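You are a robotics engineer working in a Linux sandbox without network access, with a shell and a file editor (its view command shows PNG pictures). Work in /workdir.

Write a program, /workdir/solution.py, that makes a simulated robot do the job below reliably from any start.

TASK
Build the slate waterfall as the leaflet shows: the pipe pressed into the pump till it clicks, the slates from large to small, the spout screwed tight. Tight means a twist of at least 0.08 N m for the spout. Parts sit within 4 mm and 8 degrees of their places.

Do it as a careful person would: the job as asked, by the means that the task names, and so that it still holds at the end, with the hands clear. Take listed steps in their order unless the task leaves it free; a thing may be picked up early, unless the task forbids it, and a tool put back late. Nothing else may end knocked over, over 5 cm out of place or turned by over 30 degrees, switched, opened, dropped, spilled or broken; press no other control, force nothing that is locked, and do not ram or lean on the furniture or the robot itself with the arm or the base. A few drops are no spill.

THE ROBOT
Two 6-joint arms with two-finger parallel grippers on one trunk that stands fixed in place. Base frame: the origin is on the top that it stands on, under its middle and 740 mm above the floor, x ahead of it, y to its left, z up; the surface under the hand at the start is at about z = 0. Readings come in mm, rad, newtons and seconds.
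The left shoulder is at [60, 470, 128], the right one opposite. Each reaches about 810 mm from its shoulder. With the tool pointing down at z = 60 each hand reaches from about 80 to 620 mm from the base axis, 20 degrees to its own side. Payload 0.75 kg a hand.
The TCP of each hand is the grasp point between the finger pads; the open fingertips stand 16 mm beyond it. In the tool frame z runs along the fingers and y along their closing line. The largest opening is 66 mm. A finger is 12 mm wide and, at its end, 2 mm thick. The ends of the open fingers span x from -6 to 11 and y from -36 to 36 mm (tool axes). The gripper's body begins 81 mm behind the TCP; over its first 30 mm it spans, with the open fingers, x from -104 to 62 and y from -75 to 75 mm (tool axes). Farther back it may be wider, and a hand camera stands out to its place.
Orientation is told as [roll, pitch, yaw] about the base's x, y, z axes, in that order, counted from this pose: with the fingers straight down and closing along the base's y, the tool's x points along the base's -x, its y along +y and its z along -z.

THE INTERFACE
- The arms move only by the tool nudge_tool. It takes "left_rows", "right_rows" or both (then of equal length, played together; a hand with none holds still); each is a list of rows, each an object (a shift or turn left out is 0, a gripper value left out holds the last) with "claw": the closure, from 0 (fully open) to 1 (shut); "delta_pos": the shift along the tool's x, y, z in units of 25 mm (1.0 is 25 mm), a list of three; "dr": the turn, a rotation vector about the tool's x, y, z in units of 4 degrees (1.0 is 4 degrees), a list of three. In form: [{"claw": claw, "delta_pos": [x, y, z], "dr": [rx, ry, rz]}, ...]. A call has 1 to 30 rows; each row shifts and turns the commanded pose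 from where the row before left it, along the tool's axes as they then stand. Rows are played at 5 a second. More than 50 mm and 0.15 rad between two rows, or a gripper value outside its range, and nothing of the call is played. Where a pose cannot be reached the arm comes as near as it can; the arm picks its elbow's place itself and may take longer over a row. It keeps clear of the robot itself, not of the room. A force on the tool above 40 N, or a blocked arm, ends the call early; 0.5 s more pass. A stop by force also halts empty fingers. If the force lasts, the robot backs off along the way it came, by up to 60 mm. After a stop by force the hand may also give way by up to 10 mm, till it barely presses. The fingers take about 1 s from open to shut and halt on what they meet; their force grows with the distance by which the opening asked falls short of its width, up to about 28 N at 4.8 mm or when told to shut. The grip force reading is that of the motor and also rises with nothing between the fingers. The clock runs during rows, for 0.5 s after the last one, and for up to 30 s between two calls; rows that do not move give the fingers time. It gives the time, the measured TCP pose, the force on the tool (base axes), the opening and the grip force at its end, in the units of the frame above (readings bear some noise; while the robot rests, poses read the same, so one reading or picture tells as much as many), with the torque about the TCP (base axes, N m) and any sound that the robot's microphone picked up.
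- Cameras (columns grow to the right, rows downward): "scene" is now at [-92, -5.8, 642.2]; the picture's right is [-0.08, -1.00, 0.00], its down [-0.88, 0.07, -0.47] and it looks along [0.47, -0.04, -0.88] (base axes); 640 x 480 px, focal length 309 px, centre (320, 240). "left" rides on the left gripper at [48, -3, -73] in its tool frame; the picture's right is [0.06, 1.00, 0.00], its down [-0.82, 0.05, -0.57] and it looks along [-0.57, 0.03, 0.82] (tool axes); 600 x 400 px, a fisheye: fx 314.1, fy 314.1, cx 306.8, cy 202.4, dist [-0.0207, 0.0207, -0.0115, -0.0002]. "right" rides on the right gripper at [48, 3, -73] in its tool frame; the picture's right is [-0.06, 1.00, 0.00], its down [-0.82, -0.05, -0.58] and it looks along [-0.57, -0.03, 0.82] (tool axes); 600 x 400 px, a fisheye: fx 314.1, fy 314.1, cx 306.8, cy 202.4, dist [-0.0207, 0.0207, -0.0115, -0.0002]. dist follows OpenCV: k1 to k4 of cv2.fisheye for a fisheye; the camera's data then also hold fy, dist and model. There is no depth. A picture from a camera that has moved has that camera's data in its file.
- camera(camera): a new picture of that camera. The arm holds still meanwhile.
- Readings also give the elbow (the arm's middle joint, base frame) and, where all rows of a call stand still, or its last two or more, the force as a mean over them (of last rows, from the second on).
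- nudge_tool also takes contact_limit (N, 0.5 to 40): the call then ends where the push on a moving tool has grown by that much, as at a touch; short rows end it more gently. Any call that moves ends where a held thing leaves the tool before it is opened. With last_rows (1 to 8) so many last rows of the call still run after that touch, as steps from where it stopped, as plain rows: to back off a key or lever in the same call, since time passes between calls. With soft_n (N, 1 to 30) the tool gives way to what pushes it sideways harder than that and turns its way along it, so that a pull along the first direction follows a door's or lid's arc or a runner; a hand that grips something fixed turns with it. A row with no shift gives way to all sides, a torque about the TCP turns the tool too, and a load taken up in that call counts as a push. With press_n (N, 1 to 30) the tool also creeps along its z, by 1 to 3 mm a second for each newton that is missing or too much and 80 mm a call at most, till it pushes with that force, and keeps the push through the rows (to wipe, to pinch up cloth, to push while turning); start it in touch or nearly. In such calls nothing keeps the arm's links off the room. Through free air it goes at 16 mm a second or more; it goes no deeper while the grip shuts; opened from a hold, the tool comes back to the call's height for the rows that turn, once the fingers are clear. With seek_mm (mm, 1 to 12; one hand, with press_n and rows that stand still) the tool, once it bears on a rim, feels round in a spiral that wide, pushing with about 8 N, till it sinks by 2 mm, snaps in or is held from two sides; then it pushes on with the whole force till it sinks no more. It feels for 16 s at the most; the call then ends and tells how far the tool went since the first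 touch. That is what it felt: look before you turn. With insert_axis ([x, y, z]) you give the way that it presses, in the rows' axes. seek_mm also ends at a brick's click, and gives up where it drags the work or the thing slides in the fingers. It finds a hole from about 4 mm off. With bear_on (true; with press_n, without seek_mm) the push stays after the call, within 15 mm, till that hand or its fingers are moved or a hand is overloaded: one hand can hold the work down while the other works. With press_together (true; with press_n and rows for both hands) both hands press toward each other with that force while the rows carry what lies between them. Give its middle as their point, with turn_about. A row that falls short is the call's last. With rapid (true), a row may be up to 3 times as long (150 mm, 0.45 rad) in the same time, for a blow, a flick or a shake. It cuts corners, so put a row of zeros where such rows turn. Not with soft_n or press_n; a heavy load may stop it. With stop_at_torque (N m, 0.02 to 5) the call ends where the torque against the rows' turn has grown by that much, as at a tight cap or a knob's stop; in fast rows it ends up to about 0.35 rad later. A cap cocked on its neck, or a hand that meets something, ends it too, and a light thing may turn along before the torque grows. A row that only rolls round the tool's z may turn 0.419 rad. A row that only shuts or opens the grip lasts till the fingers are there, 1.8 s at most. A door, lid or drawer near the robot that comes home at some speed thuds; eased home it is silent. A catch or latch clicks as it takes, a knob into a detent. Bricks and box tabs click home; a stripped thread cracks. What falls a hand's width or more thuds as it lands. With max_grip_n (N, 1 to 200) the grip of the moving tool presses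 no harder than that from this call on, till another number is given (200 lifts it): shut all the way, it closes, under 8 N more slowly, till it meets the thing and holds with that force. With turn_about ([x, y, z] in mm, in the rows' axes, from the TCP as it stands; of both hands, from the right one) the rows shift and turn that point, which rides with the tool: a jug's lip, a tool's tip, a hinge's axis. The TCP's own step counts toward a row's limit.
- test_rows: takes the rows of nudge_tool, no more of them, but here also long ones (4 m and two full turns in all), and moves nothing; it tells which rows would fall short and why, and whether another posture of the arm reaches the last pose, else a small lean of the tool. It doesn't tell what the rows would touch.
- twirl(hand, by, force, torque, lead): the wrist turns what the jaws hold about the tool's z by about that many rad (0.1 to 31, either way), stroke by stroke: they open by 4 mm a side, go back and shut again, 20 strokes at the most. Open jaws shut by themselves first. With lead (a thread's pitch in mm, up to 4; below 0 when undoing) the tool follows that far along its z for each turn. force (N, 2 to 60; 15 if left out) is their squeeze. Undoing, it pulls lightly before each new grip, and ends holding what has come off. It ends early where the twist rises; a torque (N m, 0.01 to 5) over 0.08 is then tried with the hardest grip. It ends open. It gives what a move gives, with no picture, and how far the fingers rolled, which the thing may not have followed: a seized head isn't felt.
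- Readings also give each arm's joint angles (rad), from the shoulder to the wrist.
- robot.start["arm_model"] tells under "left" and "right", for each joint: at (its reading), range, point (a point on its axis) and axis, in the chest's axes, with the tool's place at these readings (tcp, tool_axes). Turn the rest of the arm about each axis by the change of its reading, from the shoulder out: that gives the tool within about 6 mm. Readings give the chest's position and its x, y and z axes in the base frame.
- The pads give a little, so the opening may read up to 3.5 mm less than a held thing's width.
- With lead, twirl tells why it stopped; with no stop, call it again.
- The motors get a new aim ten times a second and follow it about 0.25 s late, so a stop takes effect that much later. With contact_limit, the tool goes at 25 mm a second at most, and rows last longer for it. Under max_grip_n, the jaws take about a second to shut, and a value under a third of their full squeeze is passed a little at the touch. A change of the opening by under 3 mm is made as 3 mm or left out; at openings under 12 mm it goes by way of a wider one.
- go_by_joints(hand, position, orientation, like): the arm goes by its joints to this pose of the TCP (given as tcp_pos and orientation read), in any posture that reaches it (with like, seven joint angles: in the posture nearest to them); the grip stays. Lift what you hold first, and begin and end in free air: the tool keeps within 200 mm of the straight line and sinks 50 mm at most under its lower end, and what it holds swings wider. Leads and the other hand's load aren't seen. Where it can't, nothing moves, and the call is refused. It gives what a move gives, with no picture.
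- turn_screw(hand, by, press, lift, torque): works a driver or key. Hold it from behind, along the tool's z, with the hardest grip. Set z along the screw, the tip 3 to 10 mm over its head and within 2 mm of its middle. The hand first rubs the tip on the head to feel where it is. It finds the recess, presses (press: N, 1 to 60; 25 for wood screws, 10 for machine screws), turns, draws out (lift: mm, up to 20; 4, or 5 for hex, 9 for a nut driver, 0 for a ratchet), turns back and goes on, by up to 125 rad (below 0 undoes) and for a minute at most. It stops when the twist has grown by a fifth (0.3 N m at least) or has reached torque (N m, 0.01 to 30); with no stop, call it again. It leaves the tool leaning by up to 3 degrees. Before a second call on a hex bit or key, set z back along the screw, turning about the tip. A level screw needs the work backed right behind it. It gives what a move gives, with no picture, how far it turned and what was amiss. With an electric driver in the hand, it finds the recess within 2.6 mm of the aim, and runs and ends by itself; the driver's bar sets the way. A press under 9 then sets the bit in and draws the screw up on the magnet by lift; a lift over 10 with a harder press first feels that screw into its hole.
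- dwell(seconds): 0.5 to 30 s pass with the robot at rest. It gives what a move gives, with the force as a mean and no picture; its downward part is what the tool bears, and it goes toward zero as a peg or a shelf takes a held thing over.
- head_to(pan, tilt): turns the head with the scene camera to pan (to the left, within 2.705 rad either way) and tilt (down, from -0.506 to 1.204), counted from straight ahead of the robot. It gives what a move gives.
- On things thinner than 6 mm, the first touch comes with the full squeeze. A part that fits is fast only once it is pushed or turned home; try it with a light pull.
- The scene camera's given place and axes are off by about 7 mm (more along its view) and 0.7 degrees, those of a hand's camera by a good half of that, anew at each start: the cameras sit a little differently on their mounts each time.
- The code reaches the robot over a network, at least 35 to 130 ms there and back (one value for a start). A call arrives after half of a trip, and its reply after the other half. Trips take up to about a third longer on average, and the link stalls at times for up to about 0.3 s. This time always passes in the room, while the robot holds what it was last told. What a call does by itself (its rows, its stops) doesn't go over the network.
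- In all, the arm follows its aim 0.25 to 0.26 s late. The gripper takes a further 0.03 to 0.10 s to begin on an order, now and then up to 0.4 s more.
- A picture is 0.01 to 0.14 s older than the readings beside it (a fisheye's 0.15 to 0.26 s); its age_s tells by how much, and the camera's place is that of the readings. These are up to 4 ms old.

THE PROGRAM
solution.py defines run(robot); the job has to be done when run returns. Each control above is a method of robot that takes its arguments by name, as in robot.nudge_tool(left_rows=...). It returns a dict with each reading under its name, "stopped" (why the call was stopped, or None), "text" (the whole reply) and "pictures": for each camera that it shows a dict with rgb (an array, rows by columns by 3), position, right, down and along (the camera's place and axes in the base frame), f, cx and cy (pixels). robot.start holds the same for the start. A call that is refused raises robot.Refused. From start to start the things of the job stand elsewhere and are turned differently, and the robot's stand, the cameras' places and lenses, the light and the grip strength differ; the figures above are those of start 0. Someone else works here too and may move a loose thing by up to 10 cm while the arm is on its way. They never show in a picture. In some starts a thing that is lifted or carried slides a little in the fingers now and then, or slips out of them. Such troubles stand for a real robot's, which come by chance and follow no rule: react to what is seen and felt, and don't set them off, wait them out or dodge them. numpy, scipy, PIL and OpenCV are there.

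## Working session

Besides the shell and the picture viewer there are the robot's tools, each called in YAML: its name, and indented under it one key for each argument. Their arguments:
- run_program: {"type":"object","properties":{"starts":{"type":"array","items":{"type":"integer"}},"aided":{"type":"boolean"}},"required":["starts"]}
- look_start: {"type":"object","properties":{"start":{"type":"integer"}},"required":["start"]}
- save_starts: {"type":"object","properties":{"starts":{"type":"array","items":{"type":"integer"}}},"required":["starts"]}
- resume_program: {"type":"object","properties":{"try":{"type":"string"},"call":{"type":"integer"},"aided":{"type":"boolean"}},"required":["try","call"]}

Start 0 reads:
time_s: 0.0
left_tcp_pos: [334.6, 112.4, 219.2]
left_orientation: [0.017, 0.014, -0.006]
left_contact_force: [-0.9, -0.5, 0.6]
left_moment: [0.02, -0.01, 0.03]
left_grip_width: 66.0
left_grip_force: 0.1
left_joint angles: [0.916, 0.342, 0.0, 1.134, 0.002, 1.688, 0.909]
left_elbow: [156.1, 346.2, 390.9]
right_tcp_pos: [304.9, -179.7, 247.2]
right_orientation: [-0.017, 0.01, 0.004]
right_contact_force: [0.1, 0.2, -0.2]
right_moment: [0.01, -0.01, 0.01]
right_grip_width: 66.0
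right_grip_force: 0.0
right_joint angles: [0.871, 0.086, 0.0, 1.403, -0.002, 1.674, 0.867]
right_elbow: [115.0, -404.9, 422.0]
chest position: [0.2, 0.0, 128.1]
chest axes: [[1.0, 0.0, 0.0], [0.0, 1.0, 0.0], [0.0, 0.0, 1.0]]
head pan, tilt: [-0.084, 1.08]
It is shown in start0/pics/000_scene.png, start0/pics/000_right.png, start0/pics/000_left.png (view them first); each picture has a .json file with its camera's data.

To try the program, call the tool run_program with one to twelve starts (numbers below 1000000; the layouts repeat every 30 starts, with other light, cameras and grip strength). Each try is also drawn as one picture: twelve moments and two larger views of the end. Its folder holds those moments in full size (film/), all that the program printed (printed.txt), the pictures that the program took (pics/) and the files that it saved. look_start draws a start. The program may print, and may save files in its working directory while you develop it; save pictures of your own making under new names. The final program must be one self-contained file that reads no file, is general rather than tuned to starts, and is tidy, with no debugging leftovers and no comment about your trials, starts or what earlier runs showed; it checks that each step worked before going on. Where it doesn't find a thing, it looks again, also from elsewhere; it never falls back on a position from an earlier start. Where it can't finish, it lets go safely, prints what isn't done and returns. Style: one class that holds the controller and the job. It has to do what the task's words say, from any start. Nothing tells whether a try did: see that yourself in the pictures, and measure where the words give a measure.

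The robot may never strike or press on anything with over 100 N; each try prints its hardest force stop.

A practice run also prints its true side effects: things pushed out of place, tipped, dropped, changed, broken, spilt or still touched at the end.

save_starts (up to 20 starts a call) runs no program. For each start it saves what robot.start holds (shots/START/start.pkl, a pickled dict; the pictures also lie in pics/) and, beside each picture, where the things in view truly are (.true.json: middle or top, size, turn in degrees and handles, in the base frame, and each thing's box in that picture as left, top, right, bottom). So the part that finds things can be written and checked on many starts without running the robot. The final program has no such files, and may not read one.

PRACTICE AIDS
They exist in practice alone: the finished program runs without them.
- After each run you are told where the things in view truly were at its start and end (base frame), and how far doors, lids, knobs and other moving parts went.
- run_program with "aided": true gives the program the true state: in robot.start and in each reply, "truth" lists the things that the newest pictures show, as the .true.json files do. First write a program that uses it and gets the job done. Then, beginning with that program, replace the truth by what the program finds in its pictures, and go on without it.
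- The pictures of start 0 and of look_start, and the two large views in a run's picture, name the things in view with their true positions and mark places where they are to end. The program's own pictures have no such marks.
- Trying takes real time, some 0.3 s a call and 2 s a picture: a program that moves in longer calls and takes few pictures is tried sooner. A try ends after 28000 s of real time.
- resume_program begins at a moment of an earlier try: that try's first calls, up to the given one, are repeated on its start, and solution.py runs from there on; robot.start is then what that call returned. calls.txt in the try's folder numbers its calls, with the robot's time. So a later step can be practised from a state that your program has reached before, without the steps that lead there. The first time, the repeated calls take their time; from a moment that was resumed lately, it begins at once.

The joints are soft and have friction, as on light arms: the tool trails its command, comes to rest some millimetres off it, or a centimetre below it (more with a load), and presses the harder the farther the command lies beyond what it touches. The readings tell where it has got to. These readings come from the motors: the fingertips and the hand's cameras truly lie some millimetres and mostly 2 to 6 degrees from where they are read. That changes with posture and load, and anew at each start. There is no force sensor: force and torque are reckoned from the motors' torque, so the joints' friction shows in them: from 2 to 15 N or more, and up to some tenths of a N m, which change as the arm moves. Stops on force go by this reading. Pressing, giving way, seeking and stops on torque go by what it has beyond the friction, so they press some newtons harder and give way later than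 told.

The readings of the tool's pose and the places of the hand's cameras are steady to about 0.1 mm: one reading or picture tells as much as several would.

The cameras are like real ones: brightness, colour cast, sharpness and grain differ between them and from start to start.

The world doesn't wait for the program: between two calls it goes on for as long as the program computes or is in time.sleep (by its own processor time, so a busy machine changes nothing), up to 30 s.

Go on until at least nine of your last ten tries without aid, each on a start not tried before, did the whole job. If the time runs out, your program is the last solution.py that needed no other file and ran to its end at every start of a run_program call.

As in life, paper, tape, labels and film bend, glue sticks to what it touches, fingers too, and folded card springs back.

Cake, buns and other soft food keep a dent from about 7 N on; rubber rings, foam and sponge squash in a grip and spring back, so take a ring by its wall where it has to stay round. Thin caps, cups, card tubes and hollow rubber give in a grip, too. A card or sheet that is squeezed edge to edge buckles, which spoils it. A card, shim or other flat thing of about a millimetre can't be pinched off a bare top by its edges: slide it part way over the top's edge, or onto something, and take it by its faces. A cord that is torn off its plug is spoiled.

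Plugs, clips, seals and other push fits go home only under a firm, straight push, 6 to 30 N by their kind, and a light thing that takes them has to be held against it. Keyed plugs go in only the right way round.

```bash
cd /workdir; ls -laR . | head -50; cat start0/pics/*.json; nproc; python3 -c "import cv2, scipy, numpy; print(cv2.__version__, scipy.__version__, numpy.__version__)"
```

```text
.:
total 16
drwxr-xr-x  4 agent agent 4096 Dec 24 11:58 .
drwxr-xr-x 22 root  root  4096 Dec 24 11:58 ..
drwxr-xr-x  2 agent agent 4096 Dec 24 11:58 pics
drwxr-xr-x  3 agent agent 4096 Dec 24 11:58 start0

./pics:
total 8
drwxr-xr-x 2 agent agent 4096 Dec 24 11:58 .
drwxr-xr-x 4 agent agent 4096 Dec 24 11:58 ..

./start0:
total 12
drwxr-xr-x 3 agent agent 4096 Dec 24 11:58 .
drwxr-xr-x 4 agent agent 4096 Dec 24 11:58 ..
drwxr-xr-x 2 agent agent 4096 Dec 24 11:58 pics

./start0/pics:
total 1076
drwxr-xr-x 2 agent agent   4096 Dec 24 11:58 .
drwxr-xr-x 3 agent agent   4096 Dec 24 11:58 ..
-rw-r--r-- 1 agent agent    270 Jan  1  1970 000_left.json
-rw-r--r-- 1 agent agent 303485 Jan  1  1970 000_left.png
-rw-r--r-- 1 agent agent    275 Jan  1  1970 000_right.json
-rw-r--r-- 1 agent agent 311478 Jan  1  1970 000_right.png
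-rw-r--r-- 1 agent agent    193 Jan  1  1970 000_scene.json
-rw-r--r-- 1 agent agent 458321 Jan  1  1970 000_scene.png
{"position": [287.8, 108.3, 292.9], "right": [-0.055, 0.9983, 0.0177], "down": [0.8255, 0.0356, 0.5633], "along": [0.5617, 0.0457, -0.8261], "f": 314.1, "cx": 306.8, "cy": 202.4, "fy": 314.1, "dist": [-0.0207, 0.0207, -0.0115, -0.0002], "model": "fisheye", "age_s": 0.2}{"position": [257.3, -175.4, 321.7], "right": [0.0557, 0.9982, -0.0181], "down": [0.8231, -0.0357, 0.5667], "along": [0.5651, -0.0465, -0.8237], "f": 314.1, "cx": 306.8, "cy": 202.4, "fy": 314.1, "dist": [-0.0207, 0.0207, -0.0115, -0.0002], "model": "fisheye", "age_s": 0.21}{"position": [-92.0, -5.8, 642.2], "right": [-0.0845, -0.9964, 0.0], "down": [-0.879, 0.0746, -0.471], "along": [0.4693, -0.0398, -0.8821], "f": 308.7, "cx": 320.0, "cy": 240.0, "age_s": 0.032}2
4.12.0 1.16.1 2.3.5
```

View /workdir/start0/pics/000_scene.png

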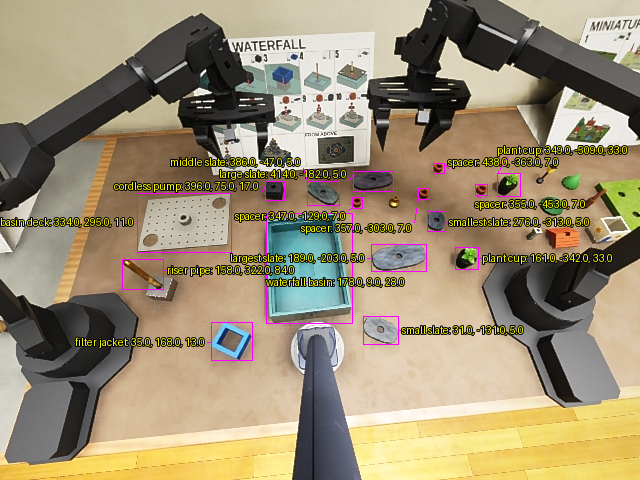

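View /workdir/start0/pics/000_right.png

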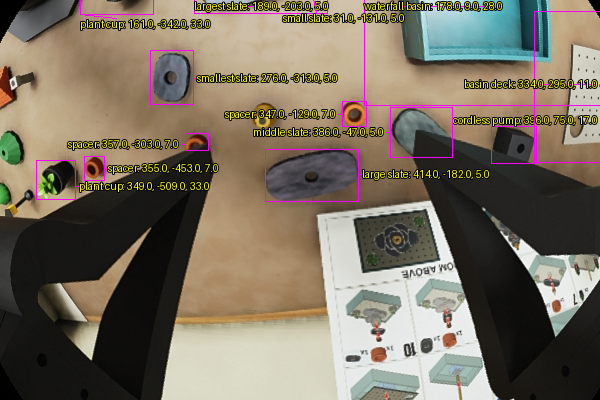

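View /workdir/start0/pics/000_left.png

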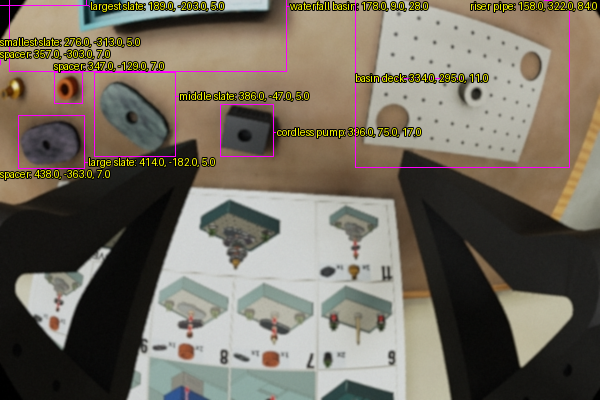

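save_starts:
  starts: [0,1,2,3,4,5,6,7,8,9,10,11,12,13,14,15,16,17,18,19]

```text
shots/0: start.pkl, pics/000_scene.true.json, pics/000_right.true.json, pics/000_left.true.json
shots/1: start.pkl, pics/000_scene.true.json, pics/000_right.true.json, pics/000_left.true.json
shots/2: start.pkl, pics/000_scene.true.json, pics/000_right.true.json, pics/000_left.true.json
shots/3: start.pkl, pics/000_scene.true.json, pics/000_right.true.json, pics/000_left.true.json
shots/4: start.pkl, pics/000_scene.true.json, pics/000_right.true.json, pics/000_left.true.json
shots/5: start.pkl, pics/000_scene.true.json, pics/000_right.true.json, pics/000_left.true.json
shots/6: start.pkl, pics/000_scene.true.json, pics/000_right.true.json, pics/000_left.true.json
shots/7: start.pkl, pics/000_scene.true.json, pics/000_right.true.json, pics/000_left.true.json
shots/8: start.pkl, pics/000_scene.true.json, pics/000_right.true.json, pics/000_left.true.json
shots/9: start.pkl, pics/000_scene.true.json, pics/000_right.true.json, pics/000_left.true.json
shots/10: start.pkl, pics/000_scene.true.json, pics/000_right.true.json, pics/000_left.true.json
shots/11: start.pkl, pics/000_scene.true.json, pics/000_right.true.json, pics/000_left.true.json
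shots/12: start.pkl, pics/000_scene.true.json, pics/000_right.true.json, pics/000_left.true.json
shots/13: start.pkl, pics/000_scene.true.json, pics/000_right.true.json, pics/000_left.true.json
shots/14: start.pkl, pics/000_scene.true.json, pics/000_right.true.json, pics/000_left.true.json
shots/15: start.pkl, pics/000_scene.true.json, pics/000_right.true.json, pics/000_left.true.json
shots/16: start.pkl, pics/000_scene.true.json, pics/000_right.true.json, pics/000_left.true.json
shots/17: start.pkl, pics/000_scene.true.json, pics/000_right.true.json, pics/000_left.true.json
shots/18: start.pkl, pics/000_scene.true.json, pics/000_right.true.json, pics/000_left.true.json
shots/19: start.pkl, pics/000_scene.true.json, pics/000_right.true.json, pics/000_left.true.json
```

look_start:
  start: 1

```text
time_s: 0.0
left_tcp_pos: [271.4, 319.7, 350.7]
left_orientation: [0.01, 0.014, 0.0]
left_contact_force: [-0.2, -0.2, 0.5]
left_moment: [-0.01, 0.01, 0.01]
left_grip_width: 65.9
left_grip_force: 0.0
left_joint angles: [0.62, -0.239, 0.0, 1.41, 0.0, 1.99, 0.618]
left_elbow: [49.1, 478.1, 434.1]
right_tcp_pos: [394.2, -468.5, 201.4]
right_orientation: [-0.002, 0.021, 0.011]
right_contact_force: [0.1, 0.2, -0.3]
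right_moment: [-0.01, -0.01, 0.01]
right_grip_width: 65.9
right_grip_force: 0.0
right_joint angles: [0.005, -0.065, 0.0, 1.735, -0.002, 1.492, -0.005]
right_elbow: [100.0, -470.0, 431.0]
chest position: [-0.1, 0.0, 127.9]
chest axes: [[1.0, 0.0, 0.0], [0.0, 1.0, 0.0], [0.0, 0.0, 1.0]]
head pan, tilt: [0.12, 1.103]
pictures: runs/002_start1/pics/000_scene.png, runs/002_start1/pics/000_right.png, runs/002_start1/pics/000_left.png
```

```bash
cd /workdir; ls shots/0 shots/0/pics; cat shots/0/pics/000_scene.true.json; python3 -c "
import pickle
d=pickle.load(open('shots/0/start.pkl','rb'))
for k,v in d.items():
    if k=='pictures':
        for c,p in v.items(): print(c,{kk:(vv if kk!='rgb' else vv.shape) for kk,vv in p.items()})
    else: print(k,v)
"
```

```text
shots/0:
pics
start.pkl

shots/0/pics:
000_left.json
000_left.png
000_left.true.json
000_right.json
000_right.png
000_right.true.json
000_scene.json
000_scene.png
000_scene.true.json
{"time_s": 0.0, "things": [{"name": "waterfall basin", "centre": [178.0, 9.0, 28.0], "size": [220.0, 160.0, 56.0], "yaw": 2.0, "tilt": 0, "foot_top_z": [0.0, 56.0], "box": [266, 213, 352, 323]}, {"name": "cordless pump", "centre": [396.0, 75.0, 17.0], "size": [40.0, 32.0, 34.0], "yaw": -100.0, "tilt": 0, "foot_top_z": [0.0, 34.0], "box": [265, 181, 284, 200]}, {"name": "filter jacket", "centre": [35.0, 168.0, 13.0], "size": [58.0, 50.0, 26.0], "yaw": -119.0, "tilt": 0, "foot_top_z": [0.0, 26.0], "box": [211, 322, 252, 360]}, {"name": "basin deck", "centre": [334.0, 295.0, 11.0], "size": [208.0, 148.0, 21.0], "yaw": -90.0, "tilt": 0, "foot_top_z": [0.0, 21.0], "box": [137, 193, 231, 252]}, {"name": "largest slate", "centre": [189.0, -203.0, 5.0], "size": [124.0, 56.0, 10.0], "yaw": -84.0, "tilt": 0, "foot_top_z": [0.0, 10.0], "box": [371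, 244, 426, 271]}, {"name": "spacer", "centre": [347.0, -129.0, 7.0], "size": [24.0, 24.0, 14.0], "yaw": -92.0, "tilt": 0, "foot_top_z": [0.0, 14.0], "box": [352, 197, 362, 208]}, {"name": "large slate", "centre": [414.0, -182.0, 5.0], "size": [106.0, 52.0, 10.0], "yaw": -84.0, "tilt": 0, "foot_top_z": [0.0, 10.0], "box": [353, 171, 393, 191]}, {"name": "spacer", "centre": [355.0, -453.0, 7.0], "size": [24.0, 24.0, 14.0], "yaw": 47.0, "tilt": 0, "foot_top_z": [0.0, 14.0], "box": [475, 184, 487, 195]}, {"name": "middle slate", "centre": [386.0, -47.0, 5.0], "size": [88.0, 48.0, 10.0], "yaw": 47.0, "tilt": 0, "foot_top_z": [0.0, 10.0], "box": [307, 181, 339, 205]}, {"name": "spacer", "centre": [357.0, -303.0, 7.0], "size": [24.0, 24.0, 14.0], "yaw": -123.0, "tilt": 0, "foot_top_z": [0.0, 14.0], "box": [418, 188, 429, 199]}, {"name": "small slate", "centre": [31.0, -131.0, 5.0], "size": [70.0, 44.0, 10.0], "yaw": -117.0, "tilt": 0, "foot_top_z": [0.0, 10.0], "box": [363, 316, 398, 344]}, {"name": "spacer", "centre": [438.0, -363.0, 7.0], "size": [24.0, 24.0, 14.0], "yaw": -86.0, "tilt": 0, "foot_top_z": [0.0, 14.0], "box": [433, 163, 444, 173]}, {"name": "smallest slate", "centre": [276.0, -313.0, 5.0], "size": [52.0, 40.0, 10.0], "yaw": 160.0, "tilt": 0, "foot_top_z": [0.0, 10.0], "box": [427, 211, 445, 231]}, {"name": "plant cup", "centre": [161.0, -342.0, 33.0], "size": [38.0, 38.0, 66.0], "yaw": -166.0, "tilt": 0, "foot_top_z": [0.0, 66.0], "box": [455, 247, 478, 269]}, {"name": "plant cup", "centre": [349.0, -509.0, 33.0], "size": [38.0, 38.0, 66.0], "yaw": -8.0, "tilt": 0, "foot_top_z": [0.0, 66.0], "box": [497, 173, 520, 196]}, {"name": "riser pipe", "centre": [158.0, 322.0, 84.0], "size": [12.0, 12.0, 158.0], "yaw": -101.0, "tilt": 0, "foot_top_z": [5.0, 163.0], "box":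 [122, 259, 163, 289]}]}stopped None
text time_s: 0.0
left_tcp_pos: [334.6, 112.4, 219.2]
left_orientation: [0.017, 0.014, -0.006]
left_contact_force: [-0.9, -0.5, 0.6]
left_moment: [0.02, -0.01, 0.03]
left_grip_width: 66.0
left_grip_force: 0.1
left_joint angles: [0.916, 0.342, 0.0, 1.134, 0.002, 1.688, 0.909]
left_elbow: [156.1, 346.2, 390.9]
right_tcp_pos: [304.9, -179.7, 247.2]
right_orientation: [-0.017, 0.01, 0.004]
right_contact_force: [0.1, 0.2, -0.2]
right_moment: [0.01, -0.01, 0.01]
right_grip_width: 66.0
right_grip_force: 0.0
right_joint angles: [0.871, 0.086, 0.0, 1.403, -0.002, 1.674, 0.867]
right_elbow: [115.0, -404.9, 422.0]
chest position: [0.2, 0.0, 128.1]
chest axes: [[1.0, 0.0, 0.0], [0.0, 1.0, 0.0], [0.0, 0.0, 1.0]]
head pan, tilt: [-0.084, 1.08]
time_s 0.0
left_tcp_pos [334.6, 112.4, 219.2]
left_orientation [0.017, 0.014, -0.006]
left_contact_force [-0.9, -0.5, 0.6]
left_moment [0.02, -0.01, 0.03]
left_grip_width 66.0
left_grip_force 0.1
left_joint angles [0.916, 0.342, 0.0, 1.134, 0.002, 1.688, 0.909]
left_elbow [156.1, 346.2, 390.9]
right_tcp_pos [304.9, -179.7, 247.2]
right_orientation [-0.017, 0.01, 0.004]
right_contact_force [0.1, 0.2, -0.2]
right_moment [0.01, -0.01, 0.01]
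right_grip_width 66.0
right_grip_force 0.0
right_joint angles [0.871, 0.086, 0.0, 1.403, -0.002, 1.674, 0.867]
right_elbow [115.0, -404.9, 422.0]
chest position [0.2, 0.0, 128.1]
chest axes [[1.0, 0.0, 0.0], [0.0, 1.0, 0.0], [0.0, 0.0, 1.0]]
head pan, tilt [-0.084, 1.08]
scene {'position': array([-92. ,  -5.8, 642.2]), 'right': array([-0.0845, -0.9964,  0.    ]), 'down': array([-0.879 ,  0.0746, -0.471 ]), 'along': array([ 0.4693, -0.0398, -0.8821]), 'f': 308.7, 'cx': 320.0, 'cy': 240.0, 'age_s': 0.032, 'rgb': (480, 640, 3)}
right {'position': array([ 257.3, -175.4,  321.7]), 'right': array([ 0.0557,  0.9982, -0.0181]), 'down': array([ 0.8231, -0.0357,  0.5667]), 'along': array([ 0.5651, -0.0465, -0.8237]), 'f': 314.1, 'cx': 306.8, 'cy': 202.4, 'fy': 314.1, 'dist': array([-0.0207,  0.0207, -0.0115, -0.0002]), 'model': 'fisheye', 'age_s': 0.21, 'rgb': (400, 600, 3)}
left {'position': array([287.8, 108.3, 292.9]), 'right': array([-0.055 ,  0.9983,  0.0177]), 'down': array([0.8255, 0.0356, 0.5633]), 'along': array([ 0.5617,  0.0457, -0.8261]), 'f': 314.1, 'cx': 306.8, 'cy': 202.4, 'fy': 314.1, 'dist': array([-0.0207,  0.0207, -0.0115, -0.0002]), 'model': 'fisheye', 'age_s': 0.2, 'rgb': (400, 600, 3)}
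arm_model {'left': {'at': [0.91543, 0.34226, 0.0, 1.13429, 0.0014, 1.68808, 0.90984], 'range': [[-3.05433, 3.05433], [-1.81514, 1.22173], [0.0, 0.0], [0.03491, 3.10669], [-3.05433, 3.05433], [-1.8326, 2.19911], [-3.05433, 3.05433]], 'point': [[60.0, 470.0, -48.0], [60.0, 470.0, 0.0], [60.0, 470.0, 0.0], [155.5, 345.7, 262.7], [276.9, 187.8, 281.5], [337.5, 108.9, 290.9], [336.0, 110.7, 186.2]], 'axis': [[0.0, 0.0, -1.0], [0.7929, 0.6094, 0.0], [0.0, 0.0, 0.0], [0.7929, 0.6094, 0.0], [-0.6067, 0.7893, -0.0941], [0.7929, 0.6093, -0.0013], [0.0151, -0.0175, 0.9997]], 'slides': [False, False, False, False, False, False, False], 'tcp': [334.6, 112.4, 91.2], 'tool_axes': [[-0.9999, 0.0049, 0.0144], [0.0052, 0.9998, 0.0174], [-0.0143, 0.0175, -0.9997]]}, 'right': {'at': [0.87179, 0.08482, 0.0, 1.40272, -0.00262, 1.67412, 0.86778], 'range': [[-3.05433, 3.05433], [-1.81514, 1.22173], [0.0, 0.0], [0.03491, 3.10669], [-3.05433, 3.05433], [-1.8326, 2.19911], [-3.05433, 3.05433]], 'point': [[60.0, -470.0, -48.0], [60.0, -470.0, 0.0], [60.0, -470.0, 0.0], [114.5, -405.1, 293.9], [242.8, -252.6, 310.6], [306.9, -176.3, 318.9], [305.8, -178.1, 214.2]], 'axis': [[0.0, 0.0, 1.0], [-0.7655, 0.6435, 0.0], [0.0, 0.0, 0.0], [-0.7655, 0.6435, 0.0], [0.6413, 0.7628, 0.0832], [-0.7653, 0.6437, -0.0026], [-0.0109, -0.017, -0.9998]], 'slides': [False, False, False, False, False, False, False], 'tcp': [304.8, -179.7, 119.2], 'tool_axes': [[-0.9999, -0.0029, 0.0102], [-0.0031, 0.9999, -0.0169], [-0.0101, -0.017, -0.9998]]}}
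```

View /workdir/runs/002_start1/pics/000_scene.png

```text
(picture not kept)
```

save_starts:
  starts: [20,21,22,23,24,25,26,27,28,29]

```text
shots/20: start.pkl, pics/000_scene.true.json, pics/000_right.true.json, pics/000_left.true.json
shots/21: start.pkl, pics/000_scene.true.json, pics/000_right.true.json, pics/000_left.true.json
shots/22: start.pkl, pics/000_scene.true.json, pics/000_right.true.json, pics/000_left.true.json
shots/23: start.pkl, pics/000_scene.true.json, pics/000_right.true.json, pics/000_left.true.json
shots/24: start.pkl, pics/000_scene.true.json, pics/000_right.true.json, pics/000_left.true.json
shots/25: start.pkl, pics/000_scene.true.json, pics/000_right.true.json, pics/000_left.true.json
shots/26: start.pkl, pics/000_scene.true.json, pics/000_right.true.json, pics/000_left.true.json
shots/27: start.pkl, pics/000_scene.true.json, pics/000_right.true.json, pics/000_left.true.json
shots/28: start.pkl, pics/000_scene.true.json, pics/000_right.true.json, pics/000_left.true.json
shots/29: start.pkl, pics/000_scene.true.json, pics/000_right.true.json, pics/000_left.true.json
```

```bash
cd /workdir; mkdir -p dev view; cat > dev/lst.py <<'E'
import json,glob,collections
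for s in range(30):
    T={}
    seen=[]
    for c in ['scene','left','right']:
        for t in json.load(open(f'shots/{s}/pics/000_{c}.true.json'))['things']:
            k=(t['name'],tuple(t['centre']))
            if k not in T: T[k]=t
    print(s,' | '.join(f"{t['name'].replace(' slate','').replace('waterfall ','').replace('cordless ','').replace('filter ','').replace('basin deck','deck').replace('riser ','').replace('plant ','')} {t['centre'][0]:.0f},{t['centre'][1]:.0f},{t['yaw']:.0f}" for t in T.values()))
E
python3 dev/lst.py
```

```text
0 basin 178,9,2 | pump 396,75,-100 | jacket 35,168,-119 | deck 334,295,-90 | largest 189,-203,-84 | spacer 347,-129,-92 | large 414,-182,-84 | spacer 355,-453,47 | middle 386,-47,47 | spacer 357,-303,-123 | small 31,-131,-117 | spacer 438,-363,-86 | smallest 276,-313,160 | cup 161,-342,-166 | cup 349,-509,-8 | pipe 158,322,-101
1 basin 310,139,-90 | pump 447,311,174 | jacket 196,343,-169 | deck 438,532,5 | largest 104,143,-57 | spacer 327,-284,-16 | large 550,-127,-92 | spacer 280,-36,-157 | middle 33,-156,-132 | spacer 461,141,38 | small 450,-200,178 | spacer 103,35,-63 | smallest 454,88,-180 | cup 352,-42,-48 | cup 500,-269,146 | pipe 242,485,-124
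2 basin 286,12,-85 | pump 442,16,48 | jacket 112,22,101 | deck 373,255,-94 | largest 240,-215,-90 | spacer 506,-321,-64 | large 459,-503,-24 | spacer 46,-291,81 | middle 45,-136,86 | spacer 171,-325,-16 | small 431,-348,8 | spacer 357,-202,-127 | smallest 437,-157,172 | cup 436,-257,-176 | cup 556,-411,120 | pipe 214,358,-60
3 basin 328,-9,-89 | pump 119,15,-95 | jacket 169,91,152 | deck 446,365,157 | largest 237,-225,-70 | spacer 508,-404,-177 | large 398,-248,154 | spacer 375,-339,-177 | middle 617,-306,30 | spacer 407,-164,41 | small 275,-405,129 | spacer 430,-537,161 | smallest 65,-144,93 | cup 453,-109,-84 | cup 110,-353,-129 | pipe 264,284,-118
4 basin 327,-47,-180 | pump 373,103,180 | jacket 44,266,-48 | deck 402,277,93 | largest 264,-266,-102 | spacer 452,-161,-16 | large 161,-125,98 | spacer 180,-322,118 | middle 23,-155,67 | spacer 245,-415,65 | small 588,-348,40 | spacer 445,-376,26 | smallest 421,-304,-140 | cup 372,-187,-172 | cup 534,-237,-16 | pipe 274,248,-101
5 basin 316,134,-85 | pump 453,51,-42 | jacket 75,139,-122 | deck 428,460,-104 | largest 280,-186,-66 | spacer 621,-236,-149 | large 127,44,-172 | spacer 447,-91,29 | middle 400,-194,-124 | spacer 614,-349,-157 | small 68,-314,108 | spacer 541,-209,-17 | smallest 372,-348,-173 | cup 198,-313,149 | cup 443,-316,4 | pipe 281,443,-92
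6 basin 335,201,-73 | pump 190,378,-64 | jacket 87,600,-141 | deck 417,512,85 | largest 105,161,-65 | spacer 344,-140,-102 | large 100,14,93 | spacer 472,114,3 | middle 429,-35,-144 | spacer 478,-145,-100 | small 551,-65,-38 | spacer 419,-204,-157 | smallest 383,-304,95 | cup 544,-215,129 | cup 343,-68,-87 | pipe 279,533,-126
7 basin 217,177,157 | pump 190,352,34 | jacket 115,629,165 | deck 385,487,-97 | largest 445,-78,65 | spacer 557,-51,-167 | large 415,220,120 | spacer 515,-206,134 | middle 163,-271,-135 | spacer 404,106,-127 | small 629,-117,20 | spacer 653,-40,140 | smallest 292,-163,9 | cup 292,-231,88 | cup 461,54,174 | pipe 204,520,-69
8 basin 324,-34,-87 | pump 147,123,-41 | jacket 460,36,-72 | deck 345,265,-116 | largest 248,-247,-84 | spacer 490,-537,-50 | large 27,-227,13 | spacer 200,-90,16 | middle 377,-300,-103 | spacer 537,-278,86 | small 371,-468,-96 | spacer 336,-179,-95 | smallest 118,-327,47 | cup 481,-417,-144 | cup 411,-212,83 | pipe 177,257,-119
9 basin 299,54,-26 | pump 314,298,110 | jacket 190,352,-4 | deck 391,436,-170 | largest 301,-198,10 | spacer 229,-118,6 | large 422,-372,-1 | spacer 375,-124,-144 | middle 104,-268,-70 | spacer 219,-333,147 | small 608,-290,-106 | spacer 290,-296,84 | smallest 119,73,-81 | cup 128,-46,96 | cup 478,-293,-46 | pipe 217,421,-101
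10 basin 300,7,-95 | pump 463,42,-125 | jacket 189,269,-119 | deck 351,245,87 | largest 263,-223,-114 | spacer 467,-69,158 | large 436,-511,22 | spacer 458,-268,-43 | middle 382,-196,118 | spacer 471,-116,107 | small 260,-360,-28 | spacer 148,-236,46 | smallest 216,-453,-113 | cup 155,-130,-171 | cup 504,-424,-85 | pipe 187,370,-118
11 basin 310,112,-87 | pump 278,278,105 | jacket 151,51,-144 | deck 400,350,-90 | largest 291,-196,148 | spacer 494,-168,-71 | large 415,-75,-81 | spacer 222,-365,-172 | middle 268,-83,-172 | spacer 451,177,42 | small 395,-421,-65 | spacer 510,-318,-173 | smallest 72,-298,-104 | cup 48,-102,123 | cup 448,-330,75 | pipe 156,325,-62
12 basin 305,-10,-90 | pump 480,368,65 | jacket 179,255,120 | deck 362,211,8 | largest 146,-216,171 | spacer 507,-375,74 | large 127,21,-163 | spacer 306,-525,-111 | middle 447,-75,-15 | spacer 361,-425,51 | small 447,-196,-11 | spacer 510,-268,59 | smallest 275,-454,136 | cup 164,-311,-69 | cup 412,-315,-12 | pipe 283,354,-68
13 basin 206,77,19 | pump 265,468,177 | jacket 472,198,91 | deck 443,486,68 | largest 304,-213,14 | spacer 235,-329,-175 | large 449,-169,-120 | spacer 184,-406,24 | middle 431,-44,-76 | spacer 223,-132,177 | small 487,-417,88 | spacer 548,-221,0 | smallest 411,-378,-92 | cup 508,-321,175 | cup 361,-308,123 | pipe 254,324,-76
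14 basin 320,2,-88 | pump 110,305,-79 | jacket 126,189,-139 | deck 418,365,29 | largest 127,-101,-67 | spacer 458,-87,44 | large 397,-237,-98 | spacer 327,-312,-91 | middle 318,-190,-95 | spacer 178,-225,-35 | small 526,-391,47 | spacer 445,-134,98 | smallest 258,-288,98 | cup 85,-260,70 | cup 247,-408,127 | pipe 231,300,-103
15 basin 385,252,-89 | pump 267,507,106 | jacket 175,720,107 | deck 411,511,-96 | largest 225,219,-89 | spacer 259,31,41 | large 122,318,-123 | spacer 74,170,28 | middle 386,12,132 | spacer 567,-171,-160 | small 391,-146,-105 | spacer 93,31,-85 | smallest 559,-73,-154 | cup 198,46,-124 | cup 243,-113,144 | pipe 228,593,-87
16 basin 323,87,-88 | pump 439,491,-65 | jacket 156,286,-29 | deck 412,333,-95 | largest 312,-99,-180 | spacer 328,-281,-41 | large 162,-27,-155 | spacer 279,-281,-23 | middle 413,-378,77 | spacer 478,115,-142 | small 147,-134,13 | spacer 330,-195,-41 | smallest 263,-197,5 | cup 62,-280,-23 | cup 568,-257,-76 | pipe 261,462,-98
17 basin 320,157,-91 | pump 304,671,-124 | jacket 259,380,75 | deck 417,416,-90 | largest 183,101,94 | spacer 473,193,-118 | large 362,-16,-16 | spacer 134,5,26 | middle 148,-130,12 | spacer 430,-145,-49 | small 153,-308,-132 | spacer 288,-104,33 | smallest 239,-27,12 | cup 487,-223,-69 | cup 382,-288,66 | pipe 250,562,-97
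18 basin 307,45,-87 | pump 431,138,-4 | jacket 122,119,19 | deck 338,349,87 | largest 106,-144,5 | spacer 315,-252,9 | large 432,-187,69 | spacer 510,-341,61 | middle 291,-172,-23 | spacer 344,-452,-15 | small 387,-340,60 | spacer 216,-309,9 | smallest 572,-320,95 | cup 424,-434,-43 | cup 103,-340,45 | pipe 180,328,-106
19 basin 374,29,-180 | pump 438,-109,130 | jacket 146,256,100 | deck 395,289,-92 | largest 167,36,28 | spacer 435,-380,-167 | large 434,-213,149 | spacer 242,-381,150 | middle 138,-151,-47 | spacer 333,-379,176 | small 324,-312,169 | spacer 534,-273,-161 | smallest 528,-460,-15 | cup 193,-61,66 | cup 345,-441,67 | pipe 273,376,-80
20 basin 270,-2,-88 | pump 391,26,176 | jacket 138,207,40 | deck 357,244,-93 | largest 107,-10,73 | spacer 522,-357,-100 | large 376,-188,28 | spacer 192,-248,91 | middle 262,-191,-85 | spacer 385,-59,-85 | small 204,-319,152 | spacer 225,-432,162 | smallest 400,-311,-116 | cup 72,-256,68 | cup 322,-384,-146 | pipe 222,330,-64
21 basin 272,67,-92 | pump 415,110,-34 | jacket 90,226,134 | deck 375,317,-89 | largest 248,-156,-69 | spacer 199,-253,-81 | large 377,-183,-36 | spacer 93,-139,22 | middle 106,59,-155 | spacer 380,-100,24 | small 559,-289,-16 | spacer 182,-342,-128 | smallest 375,-378,152 | cup 160,-140,98 | cup 542,-442,16 | pipe 222,294,-91
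22 basin 306,61,10 | pump 278,439,-151 | jacket 221,261,76 | deck 443,357,-74 | largest 37,-189,86 | spacer 447,-404,106 | large 408,-188,-115 | spacer 478,-303,-92 | middle 201,-169,-85 | spacer 583,-442,94 | small 212,-383,-118 | spacer 426,-450,-94 | smallest 293,-258,80 | cup 507,-243,-57 | cup 318,-506,162 | pipe 196,356,-112
23 basin 305,90,-90 | pump 313,-106,-133 | jacket 238,485,-127 | deck 387,340,-86 | largest 55,-215,-130 | spacer 324,-269,88 | large 552,-337,59 | spacer 333,-180,160 | middle 108,120,112 | spacer 422,-363,-160 | small 446,-45,-37 | spacer 449,61,-154 | smallest 218,-302,120 | cup 415,-186,40 | cup 212,-95,-178 | pipe 204,371,-112
24 basin 299,84,-76 | pump 282,303,-61 | jacket 84,97,-172 | deck 452,332,-3 | largest 172,-163,-165 | spacer 475,-68,44 | large 599,-305,53 | spacer 411,-476,-19 | middle 442,-151,58 | spacer 273,-236,168 | small 337,-147,8 | spacer 468,-385,89 | smallest 174,-256,49 | cup 447,-331,-161 | cup 254,-297,-50 | pipe 160,271,-95
25 basin 345,80,-96 | pump 67,181,25 | jacket 144,327,79 | deck 414,354,90 | largest 137,46,26 | spacer 396,-88,176 | large 313,-86,175 | spacer 408,-187,105 | middle 251,292,-18 | spacer 472,92,145 | small 139,-140,-27 | spacer 318,-176,128 | smallest 96,-249,-130 | cup 473,-186,104 | cup 277,-363,-61 | pipe 272,479,-81
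26 basin 305,-10,-90 | pump 220,-163,-84 | jacket 157,-1,104 | deck 369,233,-179 | largest 72,-211,17 | spacer 382,-178,-75 | large 437,-71,-78 | spacer 285,-446,153 | middle 285,-224,-83 | spacer 536,-270,-136 | small 376,-280,-1 | spacer 411,-226,-105 | smallest 168,-102,-10 | cup 495,-479,-131 | cup 456,-337,150 | pipe 289,375,-73
27 basin 247,-31,-3 | pump 421,80,89 | jacket 219,371,-143 | deck 377,305,-88 | largest 120,-180,-10 | spacer 467,-400,117 | large 444,-108,-84 | spacer 233,-280,16 | middle 323,-201,172 | spacer 390,-290,171 | small 475,-485,-151 | spacer 336,-440,-174 | smallest 461,-317,79 | cup 240,-413,-154 | cup 391,-398,-137 | pipe 247,262,-103
28 basin 256,133,-174 | pump 249,334,-160 | jacket 149,318,-161 | deck 389,430,-102 | largest 135,-5,178 | spacer 564,-40,39 | large 157,-266,24 | spacer 253,-55,171 | middle 447,171,-90 | spacer 421,50,-88 | small 587,-181,118 | spacer 321,-282,-127 | smallest 85,-104,-179 | cup 476,-28,17 | cup 400,-53,9 | pipe 243,589,-71
29 basin 204,35,172 | pump 182,374,148 | jacket 260,488,-19 | deck 421,284,-90 | largest 35,-315,171 | spacer 153,-133,12 | large 490,-256,100 | spacer 168,-179,-131 | middle 385,-58,-85 | spacer 589,-350,-54 | small 358,-178,84 | spacer 339,-330,-26 | smallest 253,-329,-144 | cup 330,-256,17 | cup 246,-221,-1 | pipe 271,380,-120
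```

```bash
cd /workdir; cat > dev/mont.py <<'E'
import sys,cv2,numpy as np
def mont(files,cols,out,scale=1.0):
    ims=[cv2.imread(f) if isinstance(f,str) else f for f in files]
    h=max(i.shape[0] for i in ims); w=max(i.shape[1] for i in ims)
    rows=(len(ims)+cols-1)//cols
    M=np.zeros((rows*h,cols*w,3),np.uint8)
    for k,i in enumerate(ims):
        M[k//cols*h:k//cols*h+i.shape[0],k%cols*w:k%cols*w+i.shape[1]]=i
    if scale!=1: M=cv2.resize(M,None,fx=scale,fy=scale,interpolation=cv2.INTER_AREA if scale<1 else cv2.INTER_CUBIC)
    cv2.imwrite(out,M)
if __name__=='__main__':
    mont(sys.argv[4:],int(sys.argv[2]),sys.argv[1],float(sys.argv[3]))
E
python3 dev/mont.py view/a.png 3 1 shots/{2,3,6,7,15,17}/pics/000_scene.png
```

```text
(no output)
```

View /workdir/view/a.png

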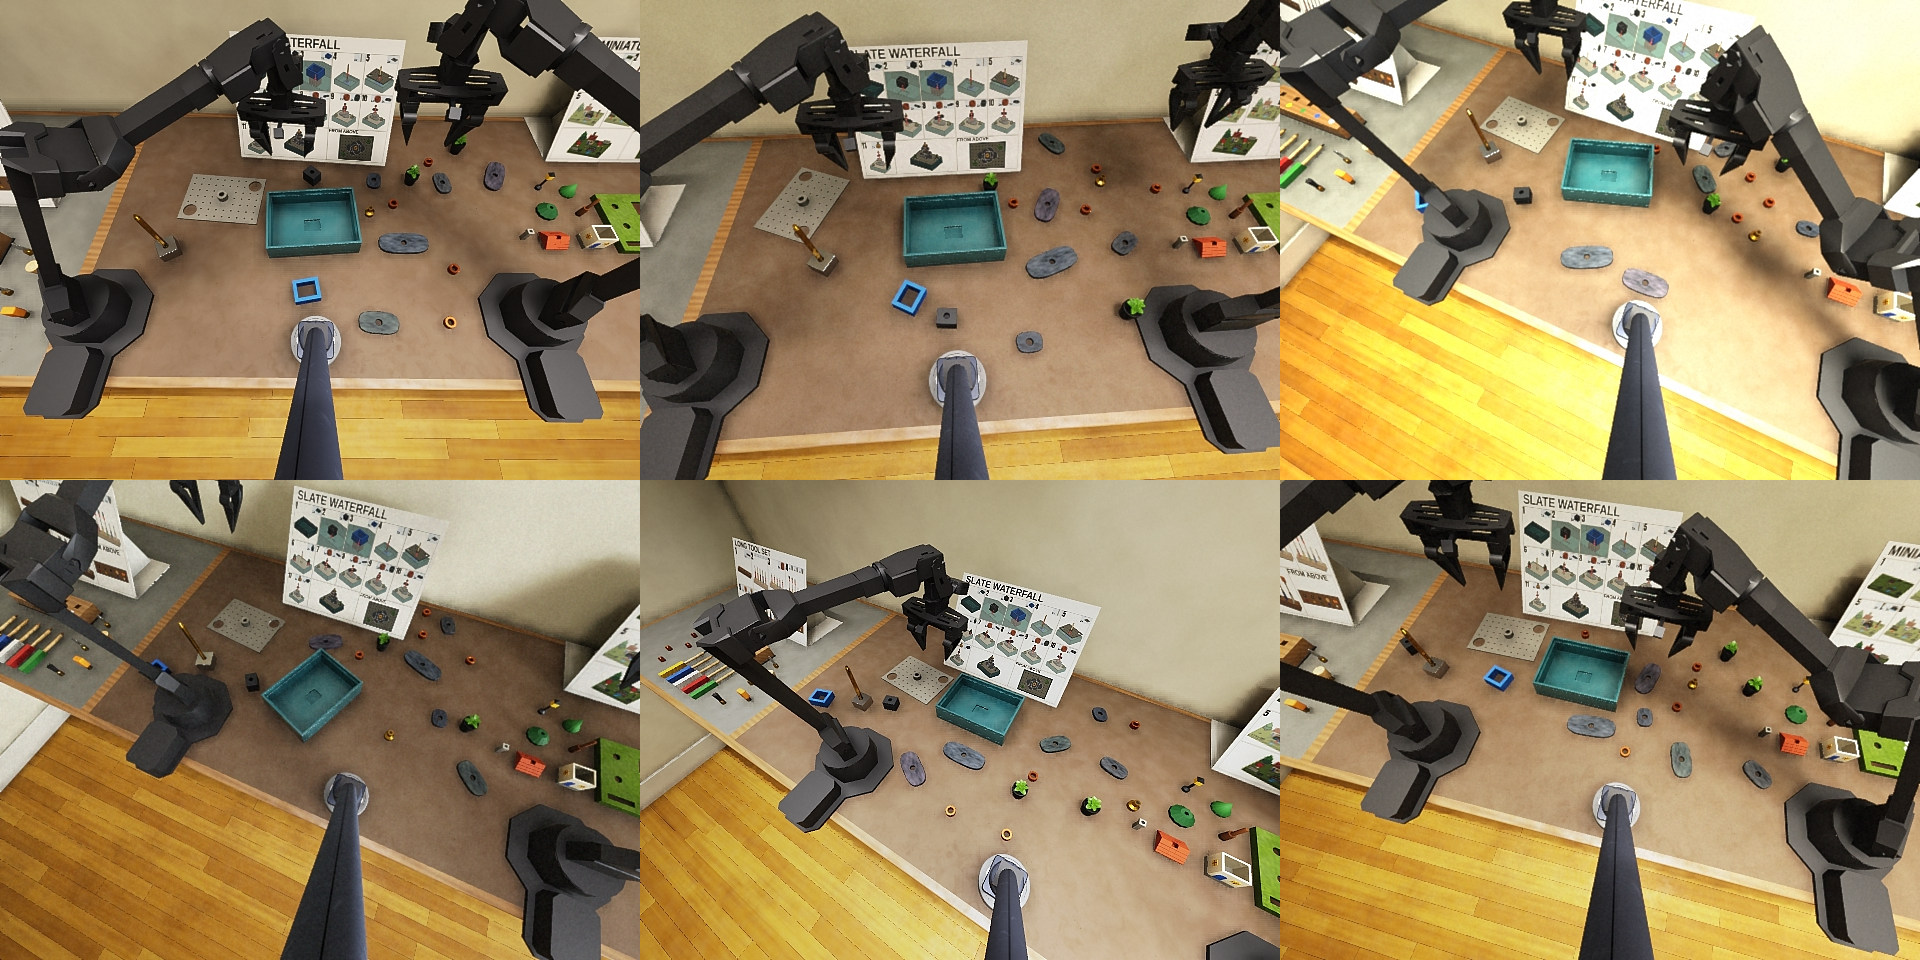

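```bash
cd /workdir; cat > dev/base_explore.py <<'E'
import numpy as np, pickle, math
from scipy.spatial.transform import Rotation as Rot
R0=np.diag([-1.,1,-1])
def ori2R(o): return Rot.from_euler('xyz',o).as_matrix()@R0
def R2ori(R): return Rot.from_matrix(R@R0).as_euler('xyz')
class X:
    def __init__(s,robot):
        s.r=robot; s.last=robot.start; s.log=[]
        s.cmd={h:s.pose(h) for h in('left','right')}
    def pose(s,h): return np.array(s.last[h+'_tcp_pos'],float),ori2R(s.last[h+'_orientation'])
    def rows(s,h,p,R,step=40,claw=None,rstep=0.12):
        p0,Ra=s.cmd[h]; p=np.array(p,float)
        rv=Rot.from_matrix(Ra.T@R).as_rotvec()
        n=max(1,int(math.ceil(max(np.linalg.norm(p-p0)/step,np.linalg.norm(rv)/rstep))))
        out=[];Rc=Ra
        for i in range(n):
            row={'delta_pos':(Rc.T@(p-p0)/n/25).tolist(),'dr':(rv/n/math.radians(4)).tolist()}
            if claw is not None: row['claw']=claw
            out.append(row); Rc=Rc@Rot.from_rotvec(rv/n).as_matrix()
        s.cmd[h]=(p,R)
        return out
    def move(s,h,p,R,step=40,claw=None,**kw):
        rows=s.rows(h,p,R,step,claw)
        for i in range(0,len(rows),30):
            s.last=s.r.nudge_tool(**{h+'_rows':rows[i:i+30]},**kw)
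        pp,RR=s.pose(h)
        print(h,'cmd',np.round(p,1),'err',np.round(pp-p,1),'rerr',np.round(np.degrees(Rot.from_matrix(RR@R.T).as_rotvec()),2),'F',s.last[h+'_contact_force'],'stop',s.last['stopped'],'t',s.last['time_s'],'pics',list(s.last.get('pictures',{})))
        return s.last
    def pic(s,c):
        r=s.r.camera(camera=c); s.log.append({k:v for k,v in r.items()}); return r
    def save(s): pickle.dump(s.log,open('log.pkl','wb'))
E
cat dev/base_explore.py > solution.py; cat >> solution.py <<'E'
def run(robot):
    x=X(robot)
    print(x.move('left',[250,130,260],ori2R([0,-0.4,0]))['text'])
    print(x.pic('left')['text'])
    x.move('right',[250,-300,300],ori2R([0,0,0]))
    for y in (130,50,-30,-110):
        for z,xx in ((260,380),(170,370),(90,350)):
            x.move('left',[xx,y,z],ori2R([0,-0.55,0]))
            x.pic('left')
    x.save()
E
```

```text
(no output)
```

run_program:
  starts: [0]
  aided: true

```text
start 0: the program ran to its end; ended at 19 s after 27 calls; force stops 0; side effects: fall basin is still touched; picture: runs/004_start0/film.png
truly, at the start (base frame, mm): waterfall basin middle [178.0, 9.0, 28.0], turned 2.0 degrees; cordless pump middle [396.0, 75.0, 17.0], turned -100.0 degrees; filter jacket middle [35.0, 168.0, 13.0], turned -119.0 degrees; basin deck middle [334.0, 295.0, 11.0], turned -90.0 degrees; largest slate middle [189.0, -203.0, 5.0], turned -84.0 degrees; spacer middle [347.0, -129.0, 7.0], turned -92.0 degrees; large slate middle [414.0, -182.0, 5.0], turned -84.0 degrees; spacer middle [355.0, -453.0, 7.0], turned 47.0 degrees; middle slate middle [386.0, -47.0, 5.0], turned 47.0 degrees; spacer middle [357.0, -303.0, 7.0], turned -123.0 degrees; small slate middle [31.0, -131.0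, 5.0], turned -117.0 degrees; spacer middle [438.0, -363.0, 7.0], turned -86.0 degrees; smallest slate middle [276.0, -313.0, 5.0], turned 160.0 degrees; plant cup middle [161.0, -342.0, 33.0], turned -166.0 degrees; plant cup middle [349.0, -509.0, 33.0], turned -8.0 degrees; riser pipe middle [158.0, 322.0, 84.0], turned -101.0 degrees
truly, at the end (base frame, mm): waterfall basin middle [178.0, 9.0, 28.0], turned 2.0 degrees; cordless pump middle [396.0, 75.0, 17.0], turned -100.0 degrees; filter jacket middle [35.0, 168.0, 13.0], turned -119.0 degrees; basin deck middle [334.0, 295.0, 11.0], turned -90.0 degrees; largest slate middle [189.0, -203.0, 5.0], turned -84.0 degrees; spacer middle [347.0, -129.0, 7.0], turned -92.0 degrees; large slate middle [414.0, -182.0, 5.0], turned -84.0 degrees; spacer middle [355.0, -453.0, 7.0], turned 47.0 degrees; middle slate middle [386.0, -47.0, 5.0], turned 47.0 degrees; spacer middle [357.0, -303.0, 7.0], turned -123.0 degrees; small slate middle [31.0, -131.0, 5.0], turned -117.0 degrees; spacer middle [438.0, -363.0, 7.0], turned -86.0 degrees; smallest slate middle [276.0, -313.0, 5.0], turned 160.0 degrees; plant cup middle [161.0, -342.0, 33.0], turned -166.0 degrees; plant cup middle [349.0, -509.0, 33.0], turned -8.0 degrees; riser pipe middle [158.0, 322.0, 84.0], turned -101.0 degrees
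left cmd [250 130 260] err [-0.5 -3.1 -1.8] rerr [ 0.21  0.23 -0.03] F [1.7, -5.0, 1.9] stop None t 1.4 pics []
time_s: 1.4
left_tcp_pos: [249.5, 126.9, 258.2]
left_orientation: [0.004, -0.396, -0.002]
left_contact_force: [1.7, -5.0, 1.9]
left_moment: [0.04, 0.1, -0.03]
left_grip_width: 66.0
left_grip_force: 0.1
left_joint angles: [1.255, 0.009, 0.0, 1.513, -0.377, 1.499, 1.257]
left_elbow: [78.9, 411.1, 427.9]
right_tcp_pos: [304.8, -179.7, 247.2]
right_orientation: [-0.017, 0.01, 0.004]
right_contact_force: [0.0, -0.3, -0.7]
right_moment: [-0.01, -0.06, 0.0]
right_grip_width: 66.0
right_grip_force: 0.1
right_joint angles: [0.871, 0.086, 0.0, 1.403, -0.002, 1.674, 0.867]
right_elbow: [115.0, -404.9, 422.0]
left joints allow a turn about the tool's z of: [4.189, -1.745]
chest position: [0.2, 0.0, 128.1]
chest axes: [[1.0, 0.0, 0.0], [0.0, 1.0, 0.0], [0.0, 0.0, 1.0]]
head pan, tilt: [-0.084, 1.08]
taken
right cmd [ 250 -300  300] err [ 0.1  4.5 -0.9] rerr [ 0.   -0.23  0.11] F [1.6, 3.2, 2.0] stop None t 2.8 pics []
left cmd [380 130 260] err [-4.8  1.4  0.5] rerr [0.2  0.29 0.12] F [-3.1, 5.0, -3.1] stop None t 4.1 pics []
left cmd [370 130 170] err [2.2 1.3 7. ] rerr [-0.34 -0.12  0.36] F [-0.6, 0.2, 2.8] stop None t 5.3 pics []
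left cmd [350 130  90] err [ 1.4 -0.6  5.9] rerr [-0.44 -0.17  0.42] F [1.2, 0.2, 1.9] stop None t 6.5 pics []
left cmd [380  50 260] err [1.7 6.3 0.3] rerr [ 0.15 -0.06  0.38] F [-3.3, 5.1, -2.9] stop None t 8.2 pics []
left cmd [370  50 170] err [ 3.1  0.1 -0.3] rerr [0.44 0.29 0.27] F [2.3, -3.6, 0.7] stop None t 9.4 pics []
left cmd [350  50  90] err [3.  1.2 6.9] rerr [-0.34 -0.17  0.31] F [1.2, -0.4, 1.9] stop None t 10.6 pics []
left cmd [380 -30 260] err [ -1.4  10.6 -19.4] rerr [0.2  0.12 0.41] F [-1.1, 2.4, -0.2] stop None t 12.3 pics []
left cmd [370 -30 170] err [ -1.4  10.7 -31.3] rerr [1.38 0.62 0.2 ] F [4.6, -9.5, -0.2] stop None t 13.6 pics []
left cmd [350 -30  90] err [ -0.4  10.4 -15. ] rerr [-0.15 -0.06  0.31] F [0.9, -0.5, 2.5] stop None t 14.8 pics []
left cmd [ 380 -110  260] err [-14.4  47.5 -97.7] rerr [ 0.2  -0.11  0.29] F [-0.5, 1.8, 0.1] stop None t 16.3 pics []
left cmd [ 370 -110  170] err [ -15.1   48.3 -110.9] rerr [1.42 0.51 0.29] F [4.6, -10.9, -1.1] stop None t 17.6 pics []
left cmd [ 350 -110   90] err [ -5.6  46.8 -66.8] rerr [-1.58 -1.4   0.48] F [-0.8, 6.3, 22.2] stop None t 18.8 pics []
```

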